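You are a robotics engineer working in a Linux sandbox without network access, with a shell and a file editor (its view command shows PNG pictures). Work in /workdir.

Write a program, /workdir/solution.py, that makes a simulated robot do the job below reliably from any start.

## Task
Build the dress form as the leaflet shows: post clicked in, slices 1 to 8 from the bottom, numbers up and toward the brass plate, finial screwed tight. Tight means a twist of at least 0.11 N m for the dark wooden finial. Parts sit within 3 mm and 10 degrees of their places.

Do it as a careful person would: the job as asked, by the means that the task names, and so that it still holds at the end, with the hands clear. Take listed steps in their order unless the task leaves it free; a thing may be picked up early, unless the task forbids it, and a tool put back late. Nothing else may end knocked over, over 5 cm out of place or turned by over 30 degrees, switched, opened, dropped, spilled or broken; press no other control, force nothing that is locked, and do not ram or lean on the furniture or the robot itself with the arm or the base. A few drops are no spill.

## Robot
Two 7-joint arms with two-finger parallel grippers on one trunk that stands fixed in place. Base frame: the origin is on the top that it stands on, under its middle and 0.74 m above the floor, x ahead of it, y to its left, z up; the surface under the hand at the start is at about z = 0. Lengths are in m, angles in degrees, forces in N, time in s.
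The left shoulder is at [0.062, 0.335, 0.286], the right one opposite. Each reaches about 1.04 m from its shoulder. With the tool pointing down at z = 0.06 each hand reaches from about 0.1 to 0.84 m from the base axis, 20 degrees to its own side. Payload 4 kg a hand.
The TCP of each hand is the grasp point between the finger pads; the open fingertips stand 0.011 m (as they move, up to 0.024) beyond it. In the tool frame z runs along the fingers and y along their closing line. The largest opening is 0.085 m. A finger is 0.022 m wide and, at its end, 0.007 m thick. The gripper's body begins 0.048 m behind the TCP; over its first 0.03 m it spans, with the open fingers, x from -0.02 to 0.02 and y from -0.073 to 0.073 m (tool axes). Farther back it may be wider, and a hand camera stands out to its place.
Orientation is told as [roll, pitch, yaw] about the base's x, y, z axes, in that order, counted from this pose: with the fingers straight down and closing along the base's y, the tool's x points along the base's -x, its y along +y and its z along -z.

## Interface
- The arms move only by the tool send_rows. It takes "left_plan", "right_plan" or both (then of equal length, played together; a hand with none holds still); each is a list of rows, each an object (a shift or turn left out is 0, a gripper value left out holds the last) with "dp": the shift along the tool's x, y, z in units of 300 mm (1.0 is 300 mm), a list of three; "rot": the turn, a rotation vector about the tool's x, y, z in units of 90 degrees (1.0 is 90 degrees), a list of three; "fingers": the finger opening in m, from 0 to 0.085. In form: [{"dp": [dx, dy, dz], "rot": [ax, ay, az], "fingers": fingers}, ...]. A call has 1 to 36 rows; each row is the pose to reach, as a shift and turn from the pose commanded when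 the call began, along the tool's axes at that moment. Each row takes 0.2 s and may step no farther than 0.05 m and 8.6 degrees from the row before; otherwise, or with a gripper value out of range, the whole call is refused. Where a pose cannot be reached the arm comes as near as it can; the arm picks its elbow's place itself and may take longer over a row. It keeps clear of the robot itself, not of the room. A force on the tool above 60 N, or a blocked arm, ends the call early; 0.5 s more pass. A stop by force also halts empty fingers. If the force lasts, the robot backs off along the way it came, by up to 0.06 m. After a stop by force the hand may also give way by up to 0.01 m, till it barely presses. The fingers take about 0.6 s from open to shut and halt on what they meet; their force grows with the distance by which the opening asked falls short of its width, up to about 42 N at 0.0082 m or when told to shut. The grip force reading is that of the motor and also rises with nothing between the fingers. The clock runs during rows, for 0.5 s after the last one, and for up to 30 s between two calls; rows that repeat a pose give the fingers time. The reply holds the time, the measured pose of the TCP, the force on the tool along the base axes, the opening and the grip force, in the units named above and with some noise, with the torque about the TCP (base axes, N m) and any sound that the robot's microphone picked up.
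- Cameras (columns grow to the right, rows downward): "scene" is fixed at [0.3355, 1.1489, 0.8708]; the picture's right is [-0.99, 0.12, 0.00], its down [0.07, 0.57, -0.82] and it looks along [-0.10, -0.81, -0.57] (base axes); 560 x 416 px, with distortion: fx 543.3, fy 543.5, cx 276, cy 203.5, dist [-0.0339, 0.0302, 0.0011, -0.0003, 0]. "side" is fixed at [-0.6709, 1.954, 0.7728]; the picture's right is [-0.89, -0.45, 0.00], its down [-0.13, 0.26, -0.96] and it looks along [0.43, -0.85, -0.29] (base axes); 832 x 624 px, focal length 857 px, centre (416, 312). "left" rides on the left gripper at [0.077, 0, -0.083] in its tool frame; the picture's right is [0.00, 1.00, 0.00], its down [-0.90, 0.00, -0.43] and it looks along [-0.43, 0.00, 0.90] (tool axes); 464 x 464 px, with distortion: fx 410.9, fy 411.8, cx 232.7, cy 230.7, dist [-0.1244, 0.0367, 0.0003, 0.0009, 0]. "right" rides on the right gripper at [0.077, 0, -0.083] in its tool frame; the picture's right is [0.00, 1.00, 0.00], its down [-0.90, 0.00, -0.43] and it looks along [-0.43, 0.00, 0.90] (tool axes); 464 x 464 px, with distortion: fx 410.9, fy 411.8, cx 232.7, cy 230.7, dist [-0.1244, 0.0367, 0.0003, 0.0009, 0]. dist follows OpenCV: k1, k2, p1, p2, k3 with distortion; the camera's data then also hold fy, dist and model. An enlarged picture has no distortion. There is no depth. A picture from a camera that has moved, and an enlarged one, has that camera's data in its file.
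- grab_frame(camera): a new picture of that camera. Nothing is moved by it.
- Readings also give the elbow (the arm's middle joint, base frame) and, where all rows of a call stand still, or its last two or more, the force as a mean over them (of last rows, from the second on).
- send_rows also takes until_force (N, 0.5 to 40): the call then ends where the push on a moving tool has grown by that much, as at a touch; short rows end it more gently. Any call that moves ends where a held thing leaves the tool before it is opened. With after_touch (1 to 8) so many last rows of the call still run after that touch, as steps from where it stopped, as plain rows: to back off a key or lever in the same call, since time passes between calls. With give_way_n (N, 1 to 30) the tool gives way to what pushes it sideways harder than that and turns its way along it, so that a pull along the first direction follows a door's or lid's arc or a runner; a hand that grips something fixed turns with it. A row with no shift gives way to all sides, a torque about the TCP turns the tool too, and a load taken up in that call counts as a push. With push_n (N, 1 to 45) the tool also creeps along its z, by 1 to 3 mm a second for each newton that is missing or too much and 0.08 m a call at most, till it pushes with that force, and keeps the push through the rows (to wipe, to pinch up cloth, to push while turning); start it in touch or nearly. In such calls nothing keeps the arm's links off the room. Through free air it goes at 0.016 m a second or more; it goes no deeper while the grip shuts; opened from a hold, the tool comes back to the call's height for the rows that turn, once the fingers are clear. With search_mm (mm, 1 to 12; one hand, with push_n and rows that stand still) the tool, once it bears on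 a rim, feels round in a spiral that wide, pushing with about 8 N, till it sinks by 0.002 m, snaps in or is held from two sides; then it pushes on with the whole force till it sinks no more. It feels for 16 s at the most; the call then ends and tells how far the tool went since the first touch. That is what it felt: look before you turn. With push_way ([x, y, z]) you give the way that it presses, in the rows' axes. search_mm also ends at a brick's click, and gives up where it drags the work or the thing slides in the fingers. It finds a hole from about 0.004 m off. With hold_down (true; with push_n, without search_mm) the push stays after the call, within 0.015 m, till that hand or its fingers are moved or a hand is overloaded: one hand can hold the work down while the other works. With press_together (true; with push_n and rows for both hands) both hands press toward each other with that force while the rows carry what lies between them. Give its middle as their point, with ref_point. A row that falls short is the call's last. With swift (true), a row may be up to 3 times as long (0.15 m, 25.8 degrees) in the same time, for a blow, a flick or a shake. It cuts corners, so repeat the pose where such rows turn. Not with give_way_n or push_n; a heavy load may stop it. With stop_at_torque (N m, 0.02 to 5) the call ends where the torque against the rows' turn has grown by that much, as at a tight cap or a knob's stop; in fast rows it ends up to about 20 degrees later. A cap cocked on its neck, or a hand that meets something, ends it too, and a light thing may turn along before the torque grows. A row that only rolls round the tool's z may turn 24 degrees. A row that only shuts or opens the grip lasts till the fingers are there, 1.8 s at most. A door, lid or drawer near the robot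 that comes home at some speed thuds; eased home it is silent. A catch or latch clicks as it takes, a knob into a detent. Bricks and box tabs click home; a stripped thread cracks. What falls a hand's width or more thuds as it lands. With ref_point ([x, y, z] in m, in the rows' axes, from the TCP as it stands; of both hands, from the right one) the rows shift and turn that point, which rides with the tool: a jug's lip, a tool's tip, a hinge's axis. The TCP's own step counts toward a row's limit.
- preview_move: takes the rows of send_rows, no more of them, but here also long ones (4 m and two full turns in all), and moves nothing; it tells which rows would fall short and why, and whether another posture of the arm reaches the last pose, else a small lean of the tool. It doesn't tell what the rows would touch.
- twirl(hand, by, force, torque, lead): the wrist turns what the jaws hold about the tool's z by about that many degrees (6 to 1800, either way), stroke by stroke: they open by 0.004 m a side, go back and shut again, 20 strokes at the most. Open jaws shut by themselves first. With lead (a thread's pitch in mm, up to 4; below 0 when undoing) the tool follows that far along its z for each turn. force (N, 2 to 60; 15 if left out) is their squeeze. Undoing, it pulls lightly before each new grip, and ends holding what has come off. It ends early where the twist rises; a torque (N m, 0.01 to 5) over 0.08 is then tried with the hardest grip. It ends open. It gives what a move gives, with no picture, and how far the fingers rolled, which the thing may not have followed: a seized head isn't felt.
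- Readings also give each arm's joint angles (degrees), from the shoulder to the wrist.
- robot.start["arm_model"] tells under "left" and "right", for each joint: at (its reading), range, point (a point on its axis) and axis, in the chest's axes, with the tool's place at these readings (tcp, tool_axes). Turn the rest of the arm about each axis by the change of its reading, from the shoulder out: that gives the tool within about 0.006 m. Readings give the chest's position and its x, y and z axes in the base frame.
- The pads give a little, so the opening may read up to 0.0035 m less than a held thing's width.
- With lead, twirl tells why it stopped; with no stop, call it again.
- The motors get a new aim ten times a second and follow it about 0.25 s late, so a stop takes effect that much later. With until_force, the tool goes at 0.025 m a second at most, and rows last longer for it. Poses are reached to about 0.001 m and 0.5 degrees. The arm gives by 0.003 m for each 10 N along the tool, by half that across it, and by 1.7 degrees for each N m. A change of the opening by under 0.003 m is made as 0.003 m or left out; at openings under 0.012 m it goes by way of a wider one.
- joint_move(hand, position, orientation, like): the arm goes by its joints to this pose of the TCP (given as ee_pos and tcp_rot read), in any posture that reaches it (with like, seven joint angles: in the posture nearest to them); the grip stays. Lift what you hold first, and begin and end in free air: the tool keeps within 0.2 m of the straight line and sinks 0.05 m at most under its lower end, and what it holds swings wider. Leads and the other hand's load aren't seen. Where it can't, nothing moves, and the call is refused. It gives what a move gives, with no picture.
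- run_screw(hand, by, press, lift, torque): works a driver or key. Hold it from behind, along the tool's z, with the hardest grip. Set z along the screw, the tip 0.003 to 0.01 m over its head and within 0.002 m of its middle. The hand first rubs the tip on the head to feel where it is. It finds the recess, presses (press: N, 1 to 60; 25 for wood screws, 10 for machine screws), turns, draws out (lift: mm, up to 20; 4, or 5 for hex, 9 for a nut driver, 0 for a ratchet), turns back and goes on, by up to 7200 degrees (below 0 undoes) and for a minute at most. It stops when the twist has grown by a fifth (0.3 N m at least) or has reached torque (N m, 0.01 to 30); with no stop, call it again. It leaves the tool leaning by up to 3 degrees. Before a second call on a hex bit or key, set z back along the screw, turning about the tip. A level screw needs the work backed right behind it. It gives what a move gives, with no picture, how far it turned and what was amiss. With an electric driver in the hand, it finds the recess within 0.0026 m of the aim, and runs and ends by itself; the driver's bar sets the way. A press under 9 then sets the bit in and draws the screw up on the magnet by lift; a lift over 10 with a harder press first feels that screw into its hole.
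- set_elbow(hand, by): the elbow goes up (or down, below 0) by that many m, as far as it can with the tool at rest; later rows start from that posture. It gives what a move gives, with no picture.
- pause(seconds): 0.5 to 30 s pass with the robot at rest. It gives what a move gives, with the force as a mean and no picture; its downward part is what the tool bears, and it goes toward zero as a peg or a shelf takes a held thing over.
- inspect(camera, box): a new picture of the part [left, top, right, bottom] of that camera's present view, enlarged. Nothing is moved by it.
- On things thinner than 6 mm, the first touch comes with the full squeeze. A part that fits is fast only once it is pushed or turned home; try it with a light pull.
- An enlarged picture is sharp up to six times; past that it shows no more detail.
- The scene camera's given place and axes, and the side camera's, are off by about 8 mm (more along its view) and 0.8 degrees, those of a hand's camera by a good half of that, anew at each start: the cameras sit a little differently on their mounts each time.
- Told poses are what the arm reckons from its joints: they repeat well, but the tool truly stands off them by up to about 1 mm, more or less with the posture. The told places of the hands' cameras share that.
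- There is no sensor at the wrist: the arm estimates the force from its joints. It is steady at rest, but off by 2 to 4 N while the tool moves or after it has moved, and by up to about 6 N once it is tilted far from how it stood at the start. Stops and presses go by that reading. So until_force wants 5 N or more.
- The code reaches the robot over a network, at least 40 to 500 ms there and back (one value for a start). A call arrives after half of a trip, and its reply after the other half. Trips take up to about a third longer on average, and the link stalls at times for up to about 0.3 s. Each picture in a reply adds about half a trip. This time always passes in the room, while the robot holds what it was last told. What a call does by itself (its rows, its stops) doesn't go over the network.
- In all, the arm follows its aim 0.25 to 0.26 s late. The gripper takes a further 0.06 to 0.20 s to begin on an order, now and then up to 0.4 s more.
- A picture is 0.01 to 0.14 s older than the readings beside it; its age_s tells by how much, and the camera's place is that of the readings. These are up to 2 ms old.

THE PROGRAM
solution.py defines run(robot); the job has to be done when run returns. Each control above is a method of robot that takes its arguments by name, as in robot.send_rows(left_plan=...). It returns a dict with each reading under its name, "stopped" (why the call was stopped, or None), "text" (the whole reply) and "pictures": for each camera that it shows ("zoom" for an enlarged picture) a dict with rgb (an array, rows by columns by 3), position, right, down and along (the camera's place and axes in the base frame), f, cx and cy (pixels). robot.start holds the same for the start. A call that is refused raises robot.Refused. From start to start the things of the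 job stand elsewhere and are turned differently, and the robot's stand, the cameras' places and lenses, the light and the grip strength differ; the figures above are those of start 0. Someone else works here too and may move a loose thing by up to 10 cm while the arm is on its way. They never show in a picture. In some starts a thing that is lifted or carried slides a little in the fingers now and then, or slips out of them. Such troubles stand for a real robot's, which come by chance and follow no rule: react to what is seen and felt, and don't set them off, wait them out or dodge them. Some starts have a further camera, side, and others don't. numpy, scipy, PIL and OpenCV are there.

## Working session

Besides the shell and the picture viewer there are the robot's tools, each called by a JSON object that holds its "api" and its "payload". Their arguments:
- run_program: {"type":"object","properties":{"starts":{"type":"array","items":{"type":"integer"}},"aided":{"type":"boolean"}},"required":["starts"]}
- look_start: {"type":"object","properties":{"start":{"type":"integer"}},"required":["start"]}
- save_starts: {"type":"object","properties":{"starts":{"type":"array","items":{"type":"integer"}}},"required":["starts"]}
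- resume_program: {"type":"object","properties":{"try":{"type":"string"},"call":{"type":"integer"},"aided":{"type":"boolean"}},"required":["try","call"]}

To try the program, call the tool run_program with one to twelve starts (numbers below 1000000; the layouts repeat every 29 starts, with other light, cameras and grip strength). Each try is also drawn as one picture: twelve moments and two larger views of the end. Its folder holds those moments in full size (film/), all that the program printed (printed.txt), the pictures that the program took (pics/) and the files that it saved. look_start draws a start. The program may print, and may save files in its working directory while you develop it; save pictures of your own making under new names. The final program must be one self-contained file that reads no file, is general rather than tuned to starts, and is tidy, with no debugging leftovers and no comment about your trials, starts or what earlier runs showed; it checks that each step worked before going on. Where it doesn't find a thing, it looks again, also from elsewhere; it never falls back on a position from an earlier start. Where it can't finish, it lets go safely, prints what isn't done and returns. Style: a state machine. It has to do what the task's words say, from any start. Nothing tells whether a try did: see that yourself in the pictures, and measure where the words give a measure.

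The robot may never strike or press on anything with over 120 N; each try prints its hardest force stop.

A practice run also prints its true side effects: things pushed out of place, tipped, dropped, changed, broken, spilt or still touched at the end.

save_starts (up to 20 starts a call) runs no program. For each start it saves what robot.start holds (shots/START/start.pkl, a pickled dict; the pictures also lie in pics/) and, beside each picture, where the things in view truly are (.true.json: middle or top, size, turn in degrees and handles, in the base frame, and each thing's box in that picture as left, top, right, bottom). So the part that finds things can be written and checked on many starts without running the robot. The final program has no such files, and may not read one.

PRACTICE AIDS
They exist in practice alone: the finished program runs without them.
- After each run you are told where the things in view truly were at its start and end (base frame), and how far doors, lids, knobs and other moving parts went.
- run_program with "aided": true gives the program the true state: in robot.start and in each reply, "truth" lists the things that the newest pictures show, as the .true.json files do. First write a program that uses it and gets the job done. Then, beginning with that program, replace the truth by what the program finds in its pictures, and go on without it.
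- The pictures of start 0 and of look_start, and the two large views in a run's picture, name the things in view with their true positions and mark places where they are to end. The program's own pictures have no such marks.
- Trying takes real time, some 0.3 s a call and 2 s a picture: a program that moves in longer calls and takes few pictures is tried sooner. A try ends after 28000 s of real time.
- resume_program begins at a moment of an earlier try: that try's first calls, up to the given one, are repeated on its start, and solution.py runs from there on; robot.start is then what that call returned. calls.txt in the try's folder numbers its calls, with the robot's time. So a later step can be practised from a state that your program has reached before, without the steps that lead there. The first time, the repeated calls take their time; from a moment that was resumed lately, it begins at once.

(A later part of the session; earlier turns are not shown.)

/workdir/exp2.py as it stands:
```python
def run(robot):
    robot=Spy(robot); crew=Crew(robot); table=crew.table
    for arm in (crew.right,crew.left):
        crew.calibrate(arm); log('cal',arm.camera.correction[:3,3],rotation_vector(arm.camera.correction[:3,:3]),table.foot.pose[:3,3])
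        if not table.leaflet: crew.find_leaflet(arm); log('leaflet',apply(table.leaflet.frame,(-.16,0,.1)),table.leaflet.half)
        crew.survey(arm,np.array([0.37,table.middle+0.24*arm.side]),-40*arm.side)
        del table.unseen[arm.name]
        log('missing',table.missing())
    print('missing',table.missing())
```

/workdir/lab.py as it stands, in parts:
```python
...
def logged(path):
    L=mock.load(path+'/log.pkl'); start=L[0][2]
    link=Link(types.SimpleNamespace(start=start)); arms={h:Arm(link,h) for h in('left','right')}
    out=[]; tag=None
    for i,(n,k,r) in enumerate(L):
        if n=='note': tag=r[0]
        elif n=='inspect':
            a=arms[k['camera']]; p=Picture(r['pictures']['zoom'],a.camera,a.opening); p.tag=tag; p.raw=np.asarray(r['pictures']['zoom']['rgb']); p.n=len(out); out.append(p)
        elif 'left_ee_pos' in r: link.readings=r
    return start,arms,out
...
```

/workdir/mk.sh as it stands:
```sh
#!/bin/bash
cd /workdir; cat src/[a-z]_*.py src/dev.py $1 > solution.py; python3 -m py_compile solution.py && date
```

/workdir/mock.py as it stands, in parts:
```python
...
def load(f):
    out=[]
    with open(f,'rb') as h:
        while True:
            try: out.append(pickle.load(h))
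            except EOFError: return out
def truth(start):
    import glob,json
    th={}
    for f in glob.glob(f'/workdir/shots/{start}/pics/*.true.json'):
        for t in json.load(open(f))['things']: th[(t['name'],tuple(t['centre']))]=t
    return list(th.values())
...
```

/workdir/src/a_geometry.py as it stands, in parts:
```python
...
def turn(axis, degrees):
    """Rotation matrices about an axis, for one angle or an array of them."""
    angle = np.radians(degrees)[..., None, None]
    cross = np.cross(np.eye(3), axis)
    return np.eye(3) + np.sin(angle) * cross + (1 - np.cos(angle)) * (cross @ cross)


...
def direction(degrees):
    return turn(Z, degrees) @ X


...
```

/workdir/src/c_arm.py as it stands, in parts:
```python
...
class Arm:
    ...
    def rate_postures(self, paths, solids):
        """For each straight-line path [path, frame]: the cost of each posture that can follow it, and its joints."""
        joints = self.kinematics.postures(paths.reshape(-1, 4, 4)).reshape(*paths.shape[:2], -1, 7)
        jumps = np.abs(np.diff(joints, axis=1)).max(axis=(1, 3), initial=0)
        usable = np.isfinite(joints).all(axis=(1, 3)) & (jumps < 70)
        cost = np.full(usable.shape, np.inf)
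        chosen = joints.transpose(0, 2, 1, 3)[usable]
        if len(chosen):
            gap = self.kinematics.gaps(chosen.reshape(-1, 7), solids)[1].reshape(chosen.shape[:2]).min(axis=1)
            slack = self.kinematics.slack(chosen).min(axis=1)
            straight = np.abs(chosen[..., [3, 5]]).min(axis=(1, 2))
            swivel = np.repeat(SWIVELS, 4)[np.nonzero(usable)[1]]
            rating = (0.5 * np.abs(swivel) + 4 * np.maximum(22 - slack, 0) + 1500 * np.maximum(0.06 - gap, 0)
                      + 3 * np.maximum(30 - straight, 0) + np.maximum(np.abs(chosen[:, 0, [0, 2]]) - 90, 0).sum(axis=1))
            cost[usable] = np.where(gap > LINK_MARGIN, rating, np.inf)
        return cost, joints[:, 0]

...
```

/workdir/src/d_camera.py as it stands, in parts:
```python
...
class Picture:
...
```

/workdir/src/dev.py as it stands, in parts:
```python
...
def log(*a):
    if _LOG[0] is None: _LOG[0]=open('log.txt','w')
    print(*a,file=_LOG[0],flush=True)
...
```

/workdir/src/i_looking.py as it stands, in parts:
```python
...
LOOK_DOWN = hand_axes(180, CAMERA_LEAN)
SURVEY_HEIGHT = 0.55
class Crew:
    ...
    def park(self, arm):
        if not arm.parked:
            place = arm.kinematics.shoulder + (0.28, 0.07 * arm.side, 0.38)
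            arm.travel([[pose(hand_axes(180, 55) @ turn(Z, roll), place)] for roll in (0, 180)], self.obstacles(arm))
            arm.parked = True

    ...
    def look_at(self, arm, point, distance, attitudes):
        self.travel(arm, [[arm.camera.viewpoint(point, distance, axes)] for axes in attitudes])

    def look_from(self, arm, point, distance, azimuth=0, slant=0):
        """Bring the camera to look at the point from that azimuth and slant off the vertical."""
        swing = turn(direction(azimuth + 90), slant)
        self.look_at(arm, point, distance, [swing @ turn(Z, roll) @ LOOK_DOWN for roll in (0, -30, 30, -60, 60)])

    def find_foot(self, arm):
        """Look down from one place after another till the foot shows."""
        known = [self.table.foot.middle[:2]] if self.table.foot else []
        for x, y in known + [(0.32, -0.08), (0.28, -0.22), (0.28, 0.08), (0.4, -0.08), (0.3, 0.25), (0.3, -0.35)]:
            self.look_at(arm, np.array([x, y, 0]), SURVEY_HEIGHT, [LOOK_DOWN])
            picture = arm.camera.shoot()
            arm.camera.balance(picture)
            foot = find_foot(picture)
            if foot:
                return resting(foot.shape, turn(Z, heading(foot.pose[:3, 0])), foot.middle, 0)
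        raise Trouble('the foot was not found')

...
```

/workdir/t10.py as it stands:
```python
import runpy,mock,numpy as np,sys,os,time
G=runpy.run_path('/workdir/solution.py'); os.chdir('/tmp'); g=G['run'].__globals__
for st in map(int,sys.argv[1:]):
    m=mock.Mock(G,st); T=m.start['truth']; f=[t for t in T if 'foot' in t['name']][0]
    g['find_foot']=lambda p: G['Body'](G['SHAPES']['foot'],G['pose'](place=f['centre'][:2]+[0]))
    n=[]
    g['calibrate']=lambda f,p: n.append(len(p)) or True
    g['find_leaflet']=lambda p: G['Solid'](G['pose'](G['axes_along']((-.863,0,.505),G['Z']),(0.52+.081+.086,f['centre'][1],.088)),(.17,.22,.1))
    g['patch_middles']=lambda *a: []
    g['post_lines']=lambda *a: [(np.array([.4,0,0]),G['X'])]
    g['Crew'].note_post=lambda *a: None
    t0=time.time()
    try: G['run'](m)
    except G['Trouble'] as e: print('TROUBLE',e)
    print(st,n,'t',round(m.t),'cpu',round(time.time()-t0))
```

```bash
cd /workdir && python3 - <<'E'
import re
p='src/i_looking.py'; s=open(p).read()
s=s.replace("""            place = arm.kinematics.shoulder + (0.28, 0.07 * arm.side, 0.38)
""","""            place = (0.34, arm.side * max(0.4, 0.38 + arm.side * self.table.middle), 0.66)
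""")
s=s.replace("self.look_at(arm, np.array([x, y, 0]), SURVEY_HEIGHT, [LOOK_DOWN])","self.look_from(arm, np.array([x, y, 0]), SURVEY_HEIGHT - 0.05)")
open(p,'w').write(s)
p='src/c_arm.py'; s=open(p).read()
s=s.replace("np.maximum(np.abs(chosen[:, 0, [0, 2]]) - 90, 0).sum(axis=1))","np.maximum(np.abs(chosen[:, 0, [0, 2, 4]]) - 90, 0).sum(axis=1))")
open(p,'w').write(s)
p='lab.py'; s=open(p).read()
s=s.replace("""            a=arms[k['camera']]; p=Picture(""","""            z=r['pictures']['zoom']
            if np.ndim(z['rgb'])<3: z['rgb']=cv2.imdecode(z['rgb'],1)
            a=arms[k['camera']]; p=Picture(""")
open(p,'w').write(s)
E
./mk.sh exp2.py && python3 t10.py $(seq 0 28)
```

```text
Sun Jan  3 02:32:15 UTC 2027
missing ['post', 'sleeve', 'slice 1', 'slice 2', 'slice 3', 'slice 4', 'slice 5', 'slice 6', 'slice 7', 'slice 8', 'neck', 'disc', 'finial']
0 [5, 5] t 99 cpu 2
missing ['post', 'sleeve', 'slice 1', 'slice 2', 'slice 3', 'slice 4', 'slice 5', 'slice 6', 'slice 7', 'slice 8', 'neck', 'disc', 'finial']
1 [5, 5] t 92 cpu 3
missing ['post', 'sleeve', 'slice 1', 'slice 2', 'slice 3', 'slice 4', 'slice 5', 'slice 6', 'slice 7', 'slice 8', 'neck', 'disc', 'finial']
2 [5, 5] t 92 cpu 3
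TROUBLE no clear way for the left arm
3 [4, 5] t 90 cpu 2
TROUBLE no clear way for the left arm
4 [4, 5] t 89 cpu 2
missing ['post', 'sleeve', 'slice 1', 'slice 2', 'slice 3', 'slice 4', 'slice 5', 'slice 6', 'slice 7', 'slice 8', 'neck', 'disc', 'finial']
5 [5, 5] t 97 cpu 3
TROUBLE no clear way for the left arm
6 [4, 5] t 90 cpu 2
missing ['post', 'sleeve', 'slice 1', 'slice 2', 'slice 3', 'slice 4', 'slice 5', 'slice 6', 'slice 7', 'slice 8', 'neck', 'disc', 'finial']
7 [5, 5] t 92 cpu 3
missing ['post', 'sleeve', 'slice 1', 'slice 2', 'slice 3', 'slice 4', 'slice 5', 'slice 6', 'slice 7', 'slice 8', 'neck', 'disc', 'finial']
8 [5, 5] t 95 cpu 3
TROUBLE no clear way for the left arm
9 [4, 5] t 89 cpu 2
missing ['post', 'sleeve', 'slice 1', 'slice 2', 'slice 3', 'slice 4', 'slice 5', 'slice 6', 'slice 7', 'slice 8', 'neck', 'disc', 'finial']
10 [5, 5] t 99 cpu 3
missing ['post', 'sleeve', 'slice 1', 'slice 2', 'slice 3', 'slice 4', 'slice 5', 'slice 6', 'slice 7', 'slice 8', 'neck', 'disc', 'finial']
11 [5, 5] t 96 cpu 3
TROUBLE no clear way for the left arm
12 [4, 5] t 89 cpu 2
missing ['post', 'sleeve', 'slice 1', 'slice 2', 'slice 3', 'slice 4', 'slice 5', 'slice 6', 'slice 7', 'slice 8', 'neck', 'disc', 'finial']
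13 [5, 5] t 94 cpu 3
missing ['post', 'sleeve', 'slice 1', 'slice 2', 'slice 3', 'slice 4', 'slice 5', 'slice 6', 'slice 7', 'slice 8', 'neck', 'disc', 'finial']
14 [5, 5] t 97 cpu 3
missing ['post', 'sleeve', 'slice 1', 'slice 2', 'slice 3', 'slice 4', 'slice 5', 'slice 6', 'slice 7', 'slice 8', 'neck', 'disc', 'finial']
15 [5, 5] t 91 cpu 3
missing ['post', 'sleeve', 'slice 1', 'slice 2', 'slice 3', 'slice 4', 'slice 5', 'slice 6', 'slice 7', 'slice 8', 'neck', 'disc', 'finial']
16 [4, 5] t 92 cpu 3
missing ['post', 'sleeve', 'slice 1', 'slice 2', 'slice 3', 'slice 4', 'slice 5', 'slice 6', 'slice 7', 'slice 8', 'neck', 'disc', 'finial']
17 [5, 5] t 97 cpu 2
TROUBLE no clear way for the left arm
18 [4, 5] t 90 cpu 2
missing ['post', 'sleeve', 'slice 1', 'slice 2', 'slice 3', 'slice 4', 'slice 5', 'slice 6', 'slice 7', 'slice 8', 'neck', 'disc', 'finial']
19 [5, 5] t 99 cpu 3
missing ['post', 'sleeve', 'slice 1', 'slice 2', 'slice 3', 'slice 4', 'slice 5', 'slice 6', 'slice 7', 'slice 8', 'neck', 'disc', 'finial']
20 [5, 5] t 98 cpu 3
missing ['post', 'sleeve', 'slice 1', 'slice 2', 'slice 3', 'slice 4', 'slice 5', 'slice 6', 'slice 7', 'slice 8', 'neck', 'disc', 'finial']
21 [4, 5] t 86 cpu 2
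missing ['post', 'sleeve', 'slice 1', 'slice 2', 'slice 3', 'slice 4', 'slice 5', 'slice 6', 'slice 7', 'slice 8', 'neck', 'disc', 'finial']
22 [4, 5] t 92 cpu 2
missing ['post', 'sleeve', 'slice 1', 'slice 2', 'slice 3', 'slice 4', 'slice 5', 'slice 6', 'slice 7', 'slice 8', 'neck', 'disc', 'finial']
23 [5, 5] t 100 cpu 2
TROUBLE no clear way for the left arm
24 [4, 5] t 88 cpu 2
missing ['post', 'sleeve', 'slice 1', 'slice 2', 'slice 3', 'slice 4', 'slice 5', 'slice 6', 'slice 7', 'slice 8', 'neck', 'disc', 'finial']
25 [5, 5] t 95 cpu 2
missing ['post', 'sleeve', 'slice 1', 'slice 2', 'slice 3', 'slice 4', 'slice 5', 'slice 6', 'slice 7', 'slice 8', 'neck', 'disc', 'finial']
26 [5, 5] t 94 cpu 2
missing ['post', 'sleeve', 'slice 1', 'slice 2', 'slice 3', 'slice 4', 'slice 5', 'slice 6', 'slice 7', 'slice 8', 'neck', 'disc', 'finial']
27 [5, 5] t 94 cpu 2
missing ['post', 'sleeve', 'slice 1', 'slice 2', 'slice 3', 'slice 4', 'slice 5', 'slice 6', 'slice 7', 'slice 8', 'neck', 'disc', 'finial']
28 [5, 5] t 101 cpu 2
```

```bash
cd /workdir && python3 t10.py 3 >/dev/null; tail -8 /tmp/log.txt | cut -c1-200
cat > t11.py <<'E'
exec(open('t10.py').read().replace("except G['Trouble'] as e: print('TROUBLE',e)","finally: pass"))
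E
python3 t11.py 3 2>&1 | grep -A1 'File "/workdir/solution' | tail -12
```

```text
   36 joint l 79.5 [0.4843, -0.2241, 0.2527] [-7.6, 23.9, 124.9] F [0, 0, 0] w 0.085 0 q [57, 39, 3, 64, 6, 52, -5] dq 0 
   37 joint l 82.5 [0.3846, -0.2906, 0.2238] [-1.0, 30.1, 144.3] F [0, 0, 0] w 0.085 0 q [70, 40, 1, 70, 23, 46, -46] dq 0 
   38 joint l 85.5 [0.2828, -0.2111, 0.1059] [0.0, 25.0, 165.0] F [0, 0, 0] w 0.085 0 q [79, 42, 0, 89, 34, 41, -89] dq 0 
   39 inspect l [68, 66, 397, 395] pic 14
cal [0. 0. 0.] [0. 0. 0.] [ 0.315 -0.22   0.   ]
   40 joint l 87.7 [0.2799, -0.124, 0.338] [0.5, 28.8, 162.4] F [0, 0, 0] w 0.085 0 q [74, 15, -6, 89, 30, 63, -73] dq 0 
   41 joint l 89.5 [0.3343, 0.0203, 0.4415] [0.0, 25.6, 180.0] F [0, 0, 0] w 0.085 0 q [65, 3, 0, 83, 23, 82, -66] dq 0 
   42 inspect l [0, 0, 464, 464] pic 15
--
  File "/workdir/solution.py", line 1195, in look_from
    self.look_at(arm, point, distance, [swing @ turn(Z, roll) @ LOOK_DOWN for roll in (0, -30, 30, -60, 60)])
--
  File "/workdir/solution.py", line 1190, in look_at
    self.travel(arm, [[arm.camera.viewpoint(point, distance, axes)] for axes in attitudes])
--
  File "/workdir/solution.py", line 1187, in travel
    return arm.travel(paths, self.obstacles(arm))
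--
  File "/workdir/solution.py", line 391, in travel
    raise NoWay(f'no clear way for the {self.name} arm')
```

```bash
cd /workdir && python3 - <<'E'
p='src/i_looking.py'; s=open(p).read()
s=s.replace('''        """Bring the camera to look at the point from that azimuth and slant off the vertical."""
        swing = turn(direction(azimuth + 90), slant)
        self.look_at(arm, point, distance, [swing @ turn(Z, roll) @ LOOK_DOWN for roll in (0, -30, 30, -60, 60)])
''','''        """Bring the camera to look at the point from about that azimuth, at that slant off the vertical."""
        self.look_at(arm, point, distance, [turn(direction(azimuth + spare + 90), slant) @ turn(Z, roll) @ LOOK_DOWN
                                            for spare in (0, -35, 35) for roll in (0, -30, 30, -60, 60)])
''')
open(p,'w').write(s)
E
sed -i 's/-40\*arm.side/70*arm.side/' exp2.py
./mk.sh exp2.py && python3 t10.py $(seq 0 28) | grep -v missing | tr '\n' ';'
```

```text
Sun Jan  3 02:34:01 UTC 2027
0 [5, 5] t 99 cpu 2;1 [5, 5] t 92 cpu 2;2 [5, 5] t 92 cpu 2;3 [4, 5] t 94 cpu 2;4 [4, 5] t 94 cpu 2;5 [5, 5] t 98 cpu 2;6 [4, 5] t 94 cpu 2;7 [5, 5] t 92 cpu 2;8 [5, 5] t 94 cpu 2;9 [4, 5] t 94 cpu 2;10 [5, 5] t 99 cpu 2;11 [5, 5] t 96 cpu 2;12 [4, 5] t 93 cpu 2;13 [5, 5] t 94 cpu 2;14 [5, 5] t 96 cpu 2;15 [5, 5] t 92 cpu 2;16 [4, 5] t 92 cpu 2;17 [5, 5] t 97 cpu 2;18 [4, 5] t 94 cpu 2;19 [5, 5] t 100 cpu 2;20 [5, 5] t 98 cpu 2;21 [4, 5] t 86 cpu 2;22 [4, 5] t 92 cpu 2;23 [5, 5] t 99 cpu 2;24 [4, 5] t 91 cpu 2;25 [5, 5] t 94 cpu 2;26 [5, 5] t 93 cpu 2;27 [5, 5] t 95 cpu 2;28 [5, 5] t 100 cpu 2;
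```

{"api": "run_program", "payload": {"starts": [0,3,8,17,26,28]}}

```text
start 0: the program crashed; ended at 67 s after 32 calls; force stops 0; side effects: none; picture: runs/009_start0/film.png
truly, at the start (base frame, m): dress form foot middle [0.239, -0.011, 0.014], turned -92.0 degrees; long dark sleeve middle [0.415, 0.346, 0.015], turned -174.0 degrees; dress form slice middle [0.271, -0.317, 0.017], turned -90.0 degrees; dress form slice middle [0.361, 0.257, 0.017], turned 90.0 degrees; dress form slice middle [0.263, 0.17, 0.017], turned 79.0 degrees; dress form slice middle [0.35, -0.167, 0.017], turned 15.0 degrees; dress form slice middle [0.24, 0.309, 0.017], turned -10.0 degrees; dress form slice middle [0.366, -0.318, 0.017], turned 82.0 degrees; dress form slice middle [0.359, 0.132, 0.017], turned -86.0 degrees; dress form slice middle [0.222, -0.207, 0.016], turned 168.0 degrees; short pale neck middle [0.337, -0.442, 0.009], turned -109.0 degrees; brass neck disc middle [0.449, -0.225, 0.012], turned -140.0 degrees; flat metal post middle [0.438, 0.09, 0.017], turned -90.0 degrees; dark wooden finial middle [0.441, -0.156, 0.022], turned 83.0 degrees; dress form leaflet middle [0.619, -0.076, 0.133], turned -87.0 degrees; finial board middle [0.358, -0.255, 0.009], turned -90.0 degrees
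truly, at the end (base frame, m): dress form foot middle [0.239, -0.011, 0.014], turned -92.0 degrees; long dark sleeve middle [0.415, 0.346, 0.015], turned -174.0 degrees; dress form slice middle [0.271, -0.317, 0.017], turned -90.0 degrees; dress form slice middle [0.361, 0.257, 0.017], turned 90.0 degrees; dress form slice middle [0.263, 0.17, 0.017], turned 79.0 degrees; dress form slice middle [0.35, -0.167, 0.017], turned 15.0 degrees; dress form slice middle [0.24, 0.309, 0.017], turned -10.0 degrees; dress form slice middle [0.366, -0.318, 0.017], turned 82.0 degrees; dress form slice middle [0.359, 0.132, 0.017], turned -86.0 degrees; dress form slice middle [0.222, -0.207, 0.016], turned 168.0 degrees; short pale neck middle [0.337, -0.442, 0.009], turned -109.0 degrees; brass neck disc middle [0.449, -0.225, 0.012], turned -140.0 degrees; flat metal post middle [0.438, 0.09, 0.017], turned -90.0 degrees; dark wooden finial middle [0.441, -0.156, 0.022], turned 83.0 degrees; finial board middle [0.358, -0.255, 0.009], turned -90.0 degrees; dress form leaflet middle [0.619, -0.076, 0.133], turned -87.0 degrees
Traceback (most recent call last):
  File "solution.py", line 1317, in run
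    crew.survey(arm,np.array([0.37,table.middle+0.24*arm.side]),70*arm.side)
    ~~~~~~~~~~~^^^^^^^^^^^^^^^^^^^^^^^^^^^^^^^^^^^^^^^^^^^^^^^^^^^^^^^^^^^^^
  File "solution.py", line 1257, in survey
    pictures += [camera.shoot(spot, 0.065)] if aslant.shows(spot) else []
                                               ~~~~~~~~~~~~^^^^^^
  File "solution.py", line 538, in shows
    return sample(self.open_view, self.project(points)[0]) > 0
           ~~~~~~^^^^^^^^^^^^^^^^^^^^^^^^^^^^^^^^^^^^^^^^^
  File "solution.py", line 557, in sample
    return values.reshape(-1, *image.shape[2:])[:len(flat)].reshape(*pixels.shape[:-1], *image.shape[2:])
           ~~~~~~~~~~~~~~~~~~~~~~~~~~~~~~~~~~~~~~~~~~~~~~~~~~~~~~~~^^^^^^^^^^^^^^^^^^^^^^^^^^^^^^^^^^^^^^
TypeError: reshape() takes exactly 1 argument (0 given)

start 3: the program crashed; ended at 61 s after 31 calls; force stops 0; side effects: none; picture: runs/009_start3/film.png
truly, at the start (base frame, m): dress form foot middle [0.315, -0.22, 0.014], turned -90.0 degrees; long dark sleeve middle [0.503, 0.106, 0.022], turned -36.0 degrees; dress form slice middle [0.225, -0.505, 0.017], turned -34.0 degrees; dress form slice middle [0.361, 0.058, 0.017], turned 90.0 degrees; dress form slice middle [0.245, -0.096, 0.017], turned -36.0 degrees; dress form slice middle [0.332, -0.395, 0.017], turned 13.0 degrees; dress form slice middle [0.268, 0.101, 0.017], turned -92.0 degrees; dress form slice middle [0.366, -0.518, 0.017], turned 82.0 degrees; dress form slice middle [0.359, -0.068, 0.017], turned -86.0 degrees; dress form slice middle [0.218, -0.39, 0.016], turned 30.0 degrees; short pale neck middle [0.47, -0.597, 0.013], turned -64.0 degrees; brass neck disc middle [0.494, -0.441, 0.01], turned -170.0 degrees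; flat metal post middle [0.473, 0.006, 0.017], turned 0.0 degrees; dark wooden finial middle [0.515, -0.54, 0.014], turned -52.0 degrees; dress form leaflet middle [0.626, -0.263, 0.133], turned -91.0 degrees; finial board middle [0.358, -0.455, 0.009], turned -90.0 degrees
truly, at the end (base frame, m): dress form foot middle [0.315, -0.22, 0.014], turned -90.0 degrees; long dark sleeve middle [0.503, 0.106, 0.022], turned -36.0 degrees; dress form slice middle [0.225, -0.505, 0.017], turned -34.0 degrees; dress form slice middle [0.361, 0.058, 0.017], turned 90.0 degrees; dress form slice middle [0.245, -0.096, 0.017], turned -36.0 degrees; dress form slice middle [0.332, -0.395, 0.017], turned 13.0 degrees; dress form slice middle [0.268, 0.101, 0.017], turned -92.0 degrees; dress form slice middle [0.366, -0.518, 0.017], turned 82.0 degrees; dress form slice middle [0.359, -0.068, 0.017], turned -86.0 degrees; dress form slice middle [0.218, -0.39, 0.016], turned 30.0 degrees; short pale neck middle [0.47, -0.597, 0.013], turned -64.0 degrees; brass neck disc middle [0.494, -0.441, 0.01], turned -170.0 degrees; flat metal post middle [0.473, 0.006, 0.017], turned 0.0 degrees; dark wooden finial middle [0.515, -0.54, 0.014], turned -52.0 degrees; finial board middle [0.358, -0.455, 0.009], turned -90.0 degrees
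Traceback (most recent call last):
  File "solution.py", line 1317, in run
    crew.survey(arm,np.array([0.37,table.middle+0.24*arm.side]),70*arm.side)
    ~~~~~~~~~~~^^^^^^^^^^^^^^^^^^^^^^^^^^^^^^^^^^^^^^^^^^^^^^^^^^^^^^^^^^^^^
  File "solution.py", line 1257, in survey
    pictures += [camera.shoot(spot, 0.065)] if aslant.shows(spot) else []
                                               ~~~~~~~~~~~~^^^^^^
  File "solution.py", line 538, in shows
    return sample(self.open_view, self.project(points)[0]) > 0
           ~~~~~~^^^^^^^^^^^^^^^^^^^^^^^^^^^^^^^^^^^^^^^^^
  File "solution.py", line 557, in sample
    return values.reshape(-1, *image.shape[2:])[:len(flat)].reshape(*pixels.shape[:-1], *image.shape[2:])
           ~~~~~~~~~~~~~~~~~~~~~~~~~~~~~~~~~~~~~~~~~~~~~~~~~~~~~~~~^^^^^^^^^^^^^^^^^^^^^^^^^^^^^^^^^^^^^^
TypeError: reshape() takes exactly 1 argument (0 given)

start 8: the program crashed; ended at 59 s after 31 calls; force stops 0; side effects: none; picture: runs/009_start8/film.png
truly, at the start (base frame, m): dress form foot middle [0.278, 0.067, 0.014], turned 178.0 degrees; long dark sleeve middle [0.451, 0.191, 0.026], turned -51.0 degrees; dress form slice middle [0.273, -0.262, 0.017], turned 155.0 degrees; dress form slice middle [0.387, 0.397, 0.017], turned -86.0 degrees; dress form slice middle [0.243, 0.267, 0.017], turned -127.0 degrees; dress form slice middle [0.336, -0.059, 0.017], turned -137.0 degrees; dress form slice middle [0.217, 0.399, 0.015], turned 6.0 degrees; dress form slice middle [0.362, -0.176, 0.017], turned 180.0 degrees; dress form slice middle [0.37, 0.265, 0.017], turned -178.0 degrees; dress form slice middle [0.22, -0.139, 0.015], turned 78.0 degrees; short pale neck middle [0.446, -0.179, 0.017], turned -162.0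 degrees; brass neck disc middle [0.417, -0.291, 0.01], turned -4.0 degrees; flat metal post middle [0.509, 0.451, 0.01], turned 10.0 degrees; dark wooden finial middle [0.46, -0.089, 0.022], turned 43.0 degrees; dress form leaflet middle [0.629, 0.09, 0.133], turned -90.0 degrees; finial board middle [0.358, -0.155, 0.009], turned -90.0 degrees
truly, at the end (base frame, m): dress form foot middle [0.278, 0.067, 0.014], turned 178.0 degrees; long dark sleeve middle [0.451, 0.191, 0.026], turned -51.0 degrees; dress form slice middle [0.273, -0.262, 0.017], turned 155.0 degrees; dress form slice middle [0.387, 0.397, 0.017], turned -86.0 degrees; dress form slice middle [0.243, 0.267, 0.017], turned -127.0 degrees; dress form slice middle [0.336, -0.059, 0.017], turned -137.0 degrees; dress form slice middle [0.217, 0.399, 0.015], turned 6.0 degrees; dress form slice middle [0.362, -0.176, 0.017], turned 180.0 degrees; dress form slice middle [0.37, 0.265, 0.017], turned -178.0 degrees; dress form slice middle [0.22, -0.139, 0.015], turned 78.0 degrees; short pale neck middle [0.446, -0.179, 0.017], turned -162.0 degrees; brass neck disc middle [0.417, -0.291, 0.01], turned -4.0 degrees; flat metal post middle [0.509, 0.451, 0.01], turned 10.0 degrees; dark wooden finial middle [0.46, -0.089, 0.022], turned 43.0 degrees; finial board middle [0.358, -0.155, 0.009], turned -90.0 degrees
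Traceback (most recent call last):
  File "solution.py", line 1317, in run
    crew.survey(arm,np.array([0.37,table.middle+0.24*arm.side]),70*arm.side)
    ~~~~~~~~~~~^^^^^^^^^^^^^^^^^^^^^^^^^^^^^^^^^^^^^^^^^^^^^^^^^^^^^^^^^^^^^
  File "solution.py", line 1257, in survey
    pictures += [camera.shoot(spot, 0.065)] if aslant.shows(spot) else []
                                               ~~~~~~~~~~~~^^^^^^
  File "solution.py", line 538, in shows
    return sample(self.open_view, self.project(points)[0]) > 0
           ~~~~~~^^^^^^^^^^^^^^^^^^^^^^^^^^^^^^^^^^^^^^^^^
  File "solution.py", line 557, in sample
    return values.reshape(-1, *image.shape[2:])[:len(flat)].reshape(*pixels.shape[:-1], *image.shape[2:])
           ~~~~~~~~~~~~~~~~~~~~~~~~~~~~~~~~~~~~~~~~~~~~~~~~~~~~~~~~^^^^^^^^^^^^^^^^^^^^^^^^^^^^^^^^^^^^^^
TypeError: reshape() takes exactly 1 argument (0 given)

start 17: the program crashed; ended at 58 s after 31 calls; force stops 0; side effects: none; picture: runs/009_start17/film.png
truly, at the start (base frame, m): dress form foot middle [0.325, -0.028, 0.014], turned -85.0 degrees; long dark sleeve middle [0.512, 0.18, 0.022], turned -97.0 degrees; dress form slice middle [0.255, -0.34, 0.017], turned 89.0 degrees; dress form slice middle [0.361, 0.258, 0.017], turned 90.0 degrees; dress form slice middle [0.271, 0.133, 0.017], turned -82.0 degrees; dress form slice middle [0.37, -0.167, 0.017], turned -8.0 degrees; dress form slice middle [0.266, 0.258, 0.017], turned -96.0 degrees; dress form slice middle [0.365, -0.32, 0.017], turned 81.0 degrees; dress form slice middle [0.359, 0.132, 0.017], turned -86.0 degrees; dress form slice middle [0.237, -0.178, 0.017], turned 146.0 degrees; short pale neck middle [0.463, -0.399, 0.014], turned -157.0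 degrees; brass neck disc middle [0.494, -0.245, 0.01], turned 163.0 degrees; flat metal post middle [0.503, 0.043, 0.01], turned -7.0 degrees; dark wooden finial middle [0.474, -0.149, 0.022], turned 33.0 degrees; dress form leaflet middle [0.623, -0.03, 0.133], turned -90.0 degrees; finial board middle [0.358, -0.257, 0.009], turned -91.0 degrees
truly, at the end (base frame, m): dress form foot middle [0.325, -0.028, 0.014], turned -85.0 degrees; long dark sleeve middle [0.512, 0.18, 0.022], turned -97.0 degrees; dress form slice middle [0.255, -0.34, 0.017], turned 89.0 degrees; dress form slice middle [0.361, 0.258, 0.017], turned 90.0 degrees; dress form slice middle [0.271, 0.133, 0.017], turned -82.0 degrees; dress form slice middle [0.37, -0.167, 0.017], turned -8.0 degrees; dress form slice middle [0.266, 0.258, 0.017], turned -96.0 degrees; dress form slice middle [0.365, -0.32, 0.017], turned 81.0 degrees; dress form slice middle [0.359, 0.132, 0.017], turned -86.0 degrees; dress form slice middle [0.237, -0.178, 0.017], turned 146.0 degrees; short pale neck middle [0.463, -0.399, 0.014], turned -157.0 degrees; brass neck disc middle [0.494, -0.245, 0.01], turned 163.0 degrees; flat metal post middle [0.503, 0.043, 0.01], turned -7.0 degrees; dark wooden finial middle [0.474, -0.149, 0.022], turned 33.0 degrees; finial board middle [0.358, -0.257, 0.009], turned -91.0 degrees; dress form leaflet middle [0.623, -0.03, 0.133], turned -90.0 degrees
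Traceback (most recent call last):
  File "solution.py", line 1317, in run
    crew.survey(arm,np.array([0.37,table.middle+0.24*arm.side]),70*arm.side)
    ~~~~~~~~~~~^^^^^^^^^^^^^^^^^^^^^^^^^^^^^^^^^^^^^^^^^^^^^^^^^^^^^^^^^^^^^
  File "solution.py", line 1257, in survey
    pictures += [camera.shoot(spot, 0.065)] if aslant.shows(spot) else []
                                               ~~~~~~~~~~~~^^^^^^
  File "solution.py", line 538, in shows
    return sample(self.open_view, self.project(points)[0]) > 0
           ~~~~~~^^^^^^^^^^^^^^^^^^^^^^^^^^^^^^^^^^^^^^^^^
  File "solution.py", line 557, in sample
    return values.reshape(-1, *image.shape[2:])[:len(flat)].reshape(*pixels.shape[:-1], *image.shape[2:])
           ~~~~~~~~~~~~~~~~~~~~~~~~~~~~~~~~~~~~~~~~~~~~~~~~~~~~~~~~^^^^^^^^^^^^^^^^^^^^^^^^^^^^^^^^^^^^^^
TypeError: reshape() takes exactly 1 argument (0 given)

start 26: the program crashed; ended at 59 s after 30 calls; force stops 0; side effects: none; picture: runs/009_start26/film.png
truly, at the start (base frame, m): dress form foot middle [0.316, -0.081, 0.014], turned -179.0 degrees; long dark sleeve middle [0.473, 0.262, 0.026], turned -19.0 degrees; dress form slice middle [0.254, -0.413, 0.017], turned 144.0 degrees; dress form slice middle [0.361, 0.208, 0.017], turned 90.0 degrees; dress form slice middle [0.241, 0.057, 0.017], turned 32.0 degrees; dress form slice middle [0.361, -0.242, 0.017], turned -100.0 degrees; dress form slice middle [0.265, 0.167, 0.017], turned 15.0 degrees; dress form slice middle [0.39, -0.357, 0.017], turned -67.0 degrees; dress form slice middle [0.411, 0.06, 0.017], turned 115.0 degrees; dress form slice middle [0.27, -0.242, 0.017], turned -84.0 degrees; short pale neck middle [0.487, -0.406, 0.017], turned -41.0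 degrees; brass neck disc middle [0.462, -0.162, 0.008], turned 70.0 degrees; flat metal post middle [0.45, 0.205, 0.132], turned -90.0 degrees; dark wooden finial middle [0.477, -0.292, 0.022], turned -55.0 degrees; post board middle [0.358, 0.145, 0.016], turned -90.0 degrees; dress form leaflet middle [0.615, -0.106, 0.133], turned -91.0 degrees
truly, at the end (base frame, m): dress form foot middle [0.316, -0.081, 0.014], turned -179.0 degrees; long dark sleeve middle [0.473, 0.262, 0.026], turned -19.0 degrees; dress form slice middle [0.254, -0.413, 0.017], turned 144.0 degrees; dress form slice middle [0.361, 0.208, 0.017], turned 90.0 degrees; dress form slice middle [0.241, 0.057, 0.017], turned 32.0 degrees; dress form slice middle [0.361, -0.242, 0.017], turned -100.0 degrees; dress form slice middle [0.265, 0.167, 0.017], turned 15.0 degrees; dress form slice middle [0.39, -0.357, 0.017], turned -67.0 degrees; dress form slice middle [0.411, 0.06, 0.017], turned 115.0 degrees; dress form slice middle [0.27, -0.242, 0.017], turned -84.0 degrees; short pale neck middle [0.487, -0.406, 0.017], turned -41.0 degrees; brass neck disc middle [0.462, -0.162, 0.008], turned 70.0 degrees; flat metal post middle [0.45, 0.205, 0.132], turned -90.0 degrees; dark wooden finial middle [0.477, -0.292, 0.022], turned -55.0 degrees; finial board middle [0.358, -0.305, 0.009], turned -90.0 degrees
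Traceback (most recent call last):
  File "solution.py", line 1317, in run
    crew.survey(arm,np.array([0.37,table.middle+0.24*arm.side]),70*arm.side)
    ~~~~~~~~~~~^^^^^^^^^^^^^^^^^^^^^^^^^^^^^^^^^^^^^^^^^^^^^^^^^^^^^^^^^^^^^
  File "solution.py", line 1257, in survey
    pictures += [camera.shoot(spot, 0.065)] if aslant.shows(spot) else []
                                               ~~~~~~~~~~~~^^^^^^
  File "solution.py", line 538, in shows
    return sample(self.open_view, self.project(points)[0]) > 0
           ~~~~~~^^^^^^^^^^^^^^^^^^^^^^^^^^^^^^^^^^^^^^^^^
  File "solution.py", line 557, in sample
    return values.reshape(-1, *image.shape[2:])[:len(flat)].reshape(*pixels.shape[:-1], *image.shape[2:])
           ~~~~~~~~~~~~~~~~~~~~~~~~~~~~~~~~~~~~~~~~~~~~~~~~~~~~~~~~^^^^^^^^^^^^^^^^^^^^^^^^^^^^^^^^^^^^^^
TypeError: reshape() takes exactly 1 argument (0 given)

start 28: the program crashed; ended at 66 s after 33 calls; force stops 0; side effects: none; picture: runs/009_start28/film.png
truly, at the start (base frame, m): dress form foot middle [0.254, -0.079, 0.014], turned 172.0 degrees; long dark sleeve middle [0.373, 0.042, 0.026], turned 83.0 degrees; dress form slice middle [0.18, -0.393, 0.017], turned -140.0 degrees; dress form slice middle [0.293, 0.256, 0.017], turned -103.0 degrees; dress form slice middle [0.263, 0.073, 0.017], turned -86.0 degrees; dress form slice middle [0.31, -0.231, 0.017], turned -101.0 degrees; dress form slice middle [0.166, 0.169, 0.014], turned -94.0 degrees; dress form slice middle [0.32, -0.346, 0.017], turned -154.0 degrees; dress form slice middle [0.359, 0.115, 0.017], turned -172.0 degrees; dress form slice middle [0.23, -0.235, 0.017], turned -82.0 degrees; short pale neck middle [0.415, -0.418, 0.017], turned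 151.0 degrees; brass neck disc middle [0.426, -0.367, 0.012], turned 166.0 degrees; flat metal post middle [0.454, 0.211, 0.01], turned 1.0 degrees; dark wooden finial middle [0.422, -0.264, 0.022], turned -134.0 degrees; dress form leaflet middle [0.577, -0.044, 0.133], turned -91.0 degrees; post board middle [0.308, 0.145, 0.016], turned -90.0 degrees
truly, at the end (base frame, m): dress form foot middle [0.254, -0.079, 0.014], turned 172.0 degrees; long dark sleeve middle [0.373, 0.042, 0.026], turned 83.0 degrees; dress form slice middle [0.18, -0.393, 0.017], turned -140.0 degrees; dress form slice middle [0.293, 0.256, 0.017], turned -103.0 degrees; dress form slice middle [0.263, 0.073, 0.017], turned -86.0 degrees; dress form slice middle [0.31, -0.231, 0.017], turned -101.0 degrees; dress form slice middle [0.166, 0.169, 0.014], turned -94.0 degrees; dress form slice middle [0.32, -0.346, 0.017], turned -154.0 degrees; dress form slice middle [0.359, 0.115, 0.017], turned -172.0 degrees; dress form slice middle [0.23, -0.235, 0.017], turned -82.0 degrees; short pale neck middle [0.415, -0.418, 0.017], turned 151.0 degrees; brass neck disc middle [0.426, -0.367, 0.012], turned 166.0 degrees; flat metal post middle [0.454, 0.211, 0.01], turned 1.0 degrees; dark wooden finial middle [0.422, -0.264, 0.022], turned -134.0 degrees; finial board middle [0.308, -0.305, 0.009], turned -90.0 degrees
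Traceback (most recent call last):
  File "solution.py", line 1317, in run
    crew.survey(arm,np.array([0.37,table.middle+0.24*arm.side]),70*arm.side)
    ~~~~~~~~~~~^^^^^^^^^^^^^^^^^^^^^^^^^^^^^^^^^^^^^^^^^^^^^^^^^^^^^^^^^^^^^
  File "solution.py", line 1257, in survey
    pictures += [camera.shoot(spot, 0.065)] if aslant.shows(spot) else []
                                               ~~~~~~~~~~~~^^^^^^
  File "solution.py", line 538, in shows
    return sample(self.open_view, self.project(points)[0]) > 0
           ~~~~~~^^^^^^^^^^^^^^^^^^^^^^^^^^^^^^^^^^^^^^^^^
  File "solution.py", line 557, in sample
    return values.reshape(-1, *image.shape[2:])[:len(flat)].reshape(*pixels.shape[:-1], *image.shape[2:])
           ~~~~~~~~~~~~~~~~~~~~~~~~~~~~~~~~~~~~~~~~~~~~~~~~~~~~~~~~^^^^^^^^^^^^^^^^^^^^^^^^^^^^^^^^^^^^^^
TypeError: reshape() takes exactly 1 argument (0 given)
```

```bash
cd /workdir && sed -i 's/.reshape(\*pixels.shape\[:-1\], \*image.shape\[2:\])/.reshape(pixels.shape[:-1] + image.shape[2:])/' src/d_camera.py && python3 -c "
import mock
for t in mock.truth(16)[:3]: print(t)
for t in mock.truth(16): print(t['name'],t['centre'],t['size'],t.get('turn'),t.get('tilt'))
"; grep -h -E '^(cal|leaflet)' runs/009*/log.txt; python3 - <<'E'
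import pickle,mock
L=mock.load('/workdir/runs/009_start0/log.pkl')
for n,k,r in L:
    if n=='inspect': z=r['pictures']['zoom']; print(k,{a:b for a,b in z.items() if a in('f','cx','cy')}); 
print(z.keys())
E
python3 -c "import mujoco" ; python3 -c "import numba"
```

```text
{'name': 'dress form foot', 'centre': [0.353, -0.132, 0.014], 'size': [0.116, 0.116, 0.028], 'yaw': 145.0, 'tilt': 0, 'foot_top_z': [0.0, 0.028]}
{'name': 'long dark sleeve', 'centre': [0.45, 0.03, 0.026], 'size': [0.03, 0.03, 0.036], 'yaw': 90.0, 'tilt': 0, 'foot_top_z': [0.008, 0.044], 'box': [46, 147, 91, 189]}
{'name': 'dress form slice', 'centre': [0.22, -0.429, 0.016], 'size': [0.09, 0.058, 0.018], 'yaw': -171.0, 'tilt': 9, 'foot_top_z': [-0.001, 0.033]}
dress form foot [0.353, -0.132, 0.014] [0.116, 0.116, 0.028] None 0
long dark sleeve [0.45, 0.03, 0.026] [0.03, 0.03, 0.036] None 0
dress form slice [0.22, -0.429, 0.016] [0.09, 0.058, 0.018] None 9
dress form slice [0.359, 0.207, 0.017] [0.09, 0.058, 0.018] None 0
dress form slice [0.233, 0.066, 0.017] [0.08, 0.052, 0.018] None 0
dress form slice [0.395, -0.266, 0.017] [0.066, 0.046, 0.018] None 0
dress form slice [0.237, 0.171, 0.017] [0.078, 0.056, 0.018] None 0
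dress form slice [0.368, -0.382, 0.017] [0.082, 0.056, 0.018] None 0
dress form slice [0.359, 0.032, 0.017] [0.092, 0.054, 0.018] None 0
dress form slice [0.288, -0.302, 0.017] [0.092, 0.044, 0.018] None 0
short pale neck [0.497, -0.435, 0.014] [0.028, 0.028, 0.018] None 25
brass neck disc [0.466, -0.368, 0.012] [0.032, 0.03, 0.008] None 0
flat metal post [0.493, 0.091, 0.015] [0.03, 0.03, 0.239] None 95
dark wooden finial [0.499, -0.231, 0.016] [0.028, 0.028, 0.034] None 147
dress form leaflet [0.623, -0.13, 0.133] [0.42, 0.193, 0.265] None 0
post board [0.358, 0.095, 0.016] [0.26, 0.26, 0.031] None 0
cal [-0.0017 -0.0036  0.0013] [-0.2701  0.0604  0.021 ] [ 0.2392 -0.0111  0.    ]
leaflet [ 0.5157 -0.0716  0.    ] (0.17, np.float64(0.21515255527695515), 0.1)
cal [-0.0016  0.0025 -0.0034] [-0.1535  0.1595  0.2938] [ 0.3254 -0.0285 -0.    ]
leaflet [ 0.523  -0.0265  0.    ] (0.17, 0.214, 0.1)
cal [-0.002  -0.0009  0.0027] [ 0.0809 -0.191   0.008 ] [ 0.3161 -0.0809 -0.    ]
leaflet [ 0.5149 -0.0998  0.    ] (0.17, 0.214, 0.1)
cal [-0.0057 -0.005  -0.0034] [-0.1973 -0.0377 -0.0262] [ 0.2535 -0.0793  0.    ]
leaflet [ 0.4755 -0.0427  0.    ] (0.17, 0.214, 0.1)
cal [-0.0036 -0.0051 -0.0071] [-0.1604  0.2637 -0.1961] [ 0.3147 -0.221  -0.    ]
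leaflet [ 0.5287 -0.2551  0.    ] (0.17, 0.214, 0.1)
cal [ 0.001  -0.0029  0.0016] [-0.2098 -0.043   0.1041] [0.2785 0.0671 0.    ]
leaflet [0.5293 0.0909 0.    ] (0.17, np.float64(0.21445043678911374), 0.1)
{'camera': 'right', 'box': [0, 0, 464, 464]} {'f': 381.3, 'cx': 233.3, 'cy': 230.7}
{'camera': 'right', 'box': [78, 149, 213, 284]} {'f': 1373.9, 'cx': 529.7, 'cy': 280.7}
{'camera': 'right', 'box': [116, 113, 351, 348]} {'f': 795.1, 'cx': 230.5, 'cy': 232.3}
{'camera': 'right', 'box': [124, 121, 344, 340]} {'f': 851.5, 'cx': 229.3, 'cy': 232.5}
{'camera': 'right', 'box': [95, 94, 369, 367]} {'f': 676.8, 'cx': 233.4, 'cy': 232.3}
{'camera': 'right', 'box': [68, 67, 396, 395]} {'f': 558.8, 'cx': 233.3, 'cy': 231.6}
{'camera': 'right', 'box': [0, 0, 464, 464]} {'f': 381.3, 'cx': 233.3, 'cy': 230.7}
{'camera': 'right', 'box': [0, 0, 464, 464]} {'f': 381.3, 'cx': 233.3, 'cy': 230.7}
{'camera': 'right', 'box': [0, 0, 464, 464]} {'f': 381.3, 'cx': 233.3, 'cy': 230.7}
{'camera': 'right', 'box': [263, 222, 364, 323]} {'f': 1845.4, 'cx': -136.4, 'cy': 41.1}
{'camera': 'right', 'box': [227, 158, 327, 259]} {'f': 1874.3, 'cx': 27.9, 'cy': 334.3}
{'camera': 'right', 'box': [131, 228, 232, 328]} {'f': 1859.8, 'cx': 467.1, 'cy': 15.0}
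{'camera': 'right', 'box': [206, 293, 307, 394]} {'f': 1828.3, 'cx': 123.6, 'cy': -277.6}
{'camera': 'right', 'box': [132, 139, 232, 240]} {'f': 1866.2, 'cx': 465.5, 'cy': 421.4}
{'camera': 'right', 'box': [317, 131, 418, 231]} {'f': 1792.0, 'cx': -369.4, 'cy': 455.3}
{'camera': 'right', 'box': [86, 172, 187, 273]} {'f': 1837.6, 'cx': 668.7, 'cy': 269.4}
{'camera': 'right', 'box': [0, 0, 464, 464]} {'f': 381.3, 'cx': 233.3, 'cy': 230.7}
dict_keys(['position', 'right', 'down', 'along', 'f', 'cx', 'cy', 'age_s', 'rgb'])Traceback (most recent call last):
  File "<string>", line 1, in <module>
    import numba
ModuleNotFoundError: No module named 'numba'
```

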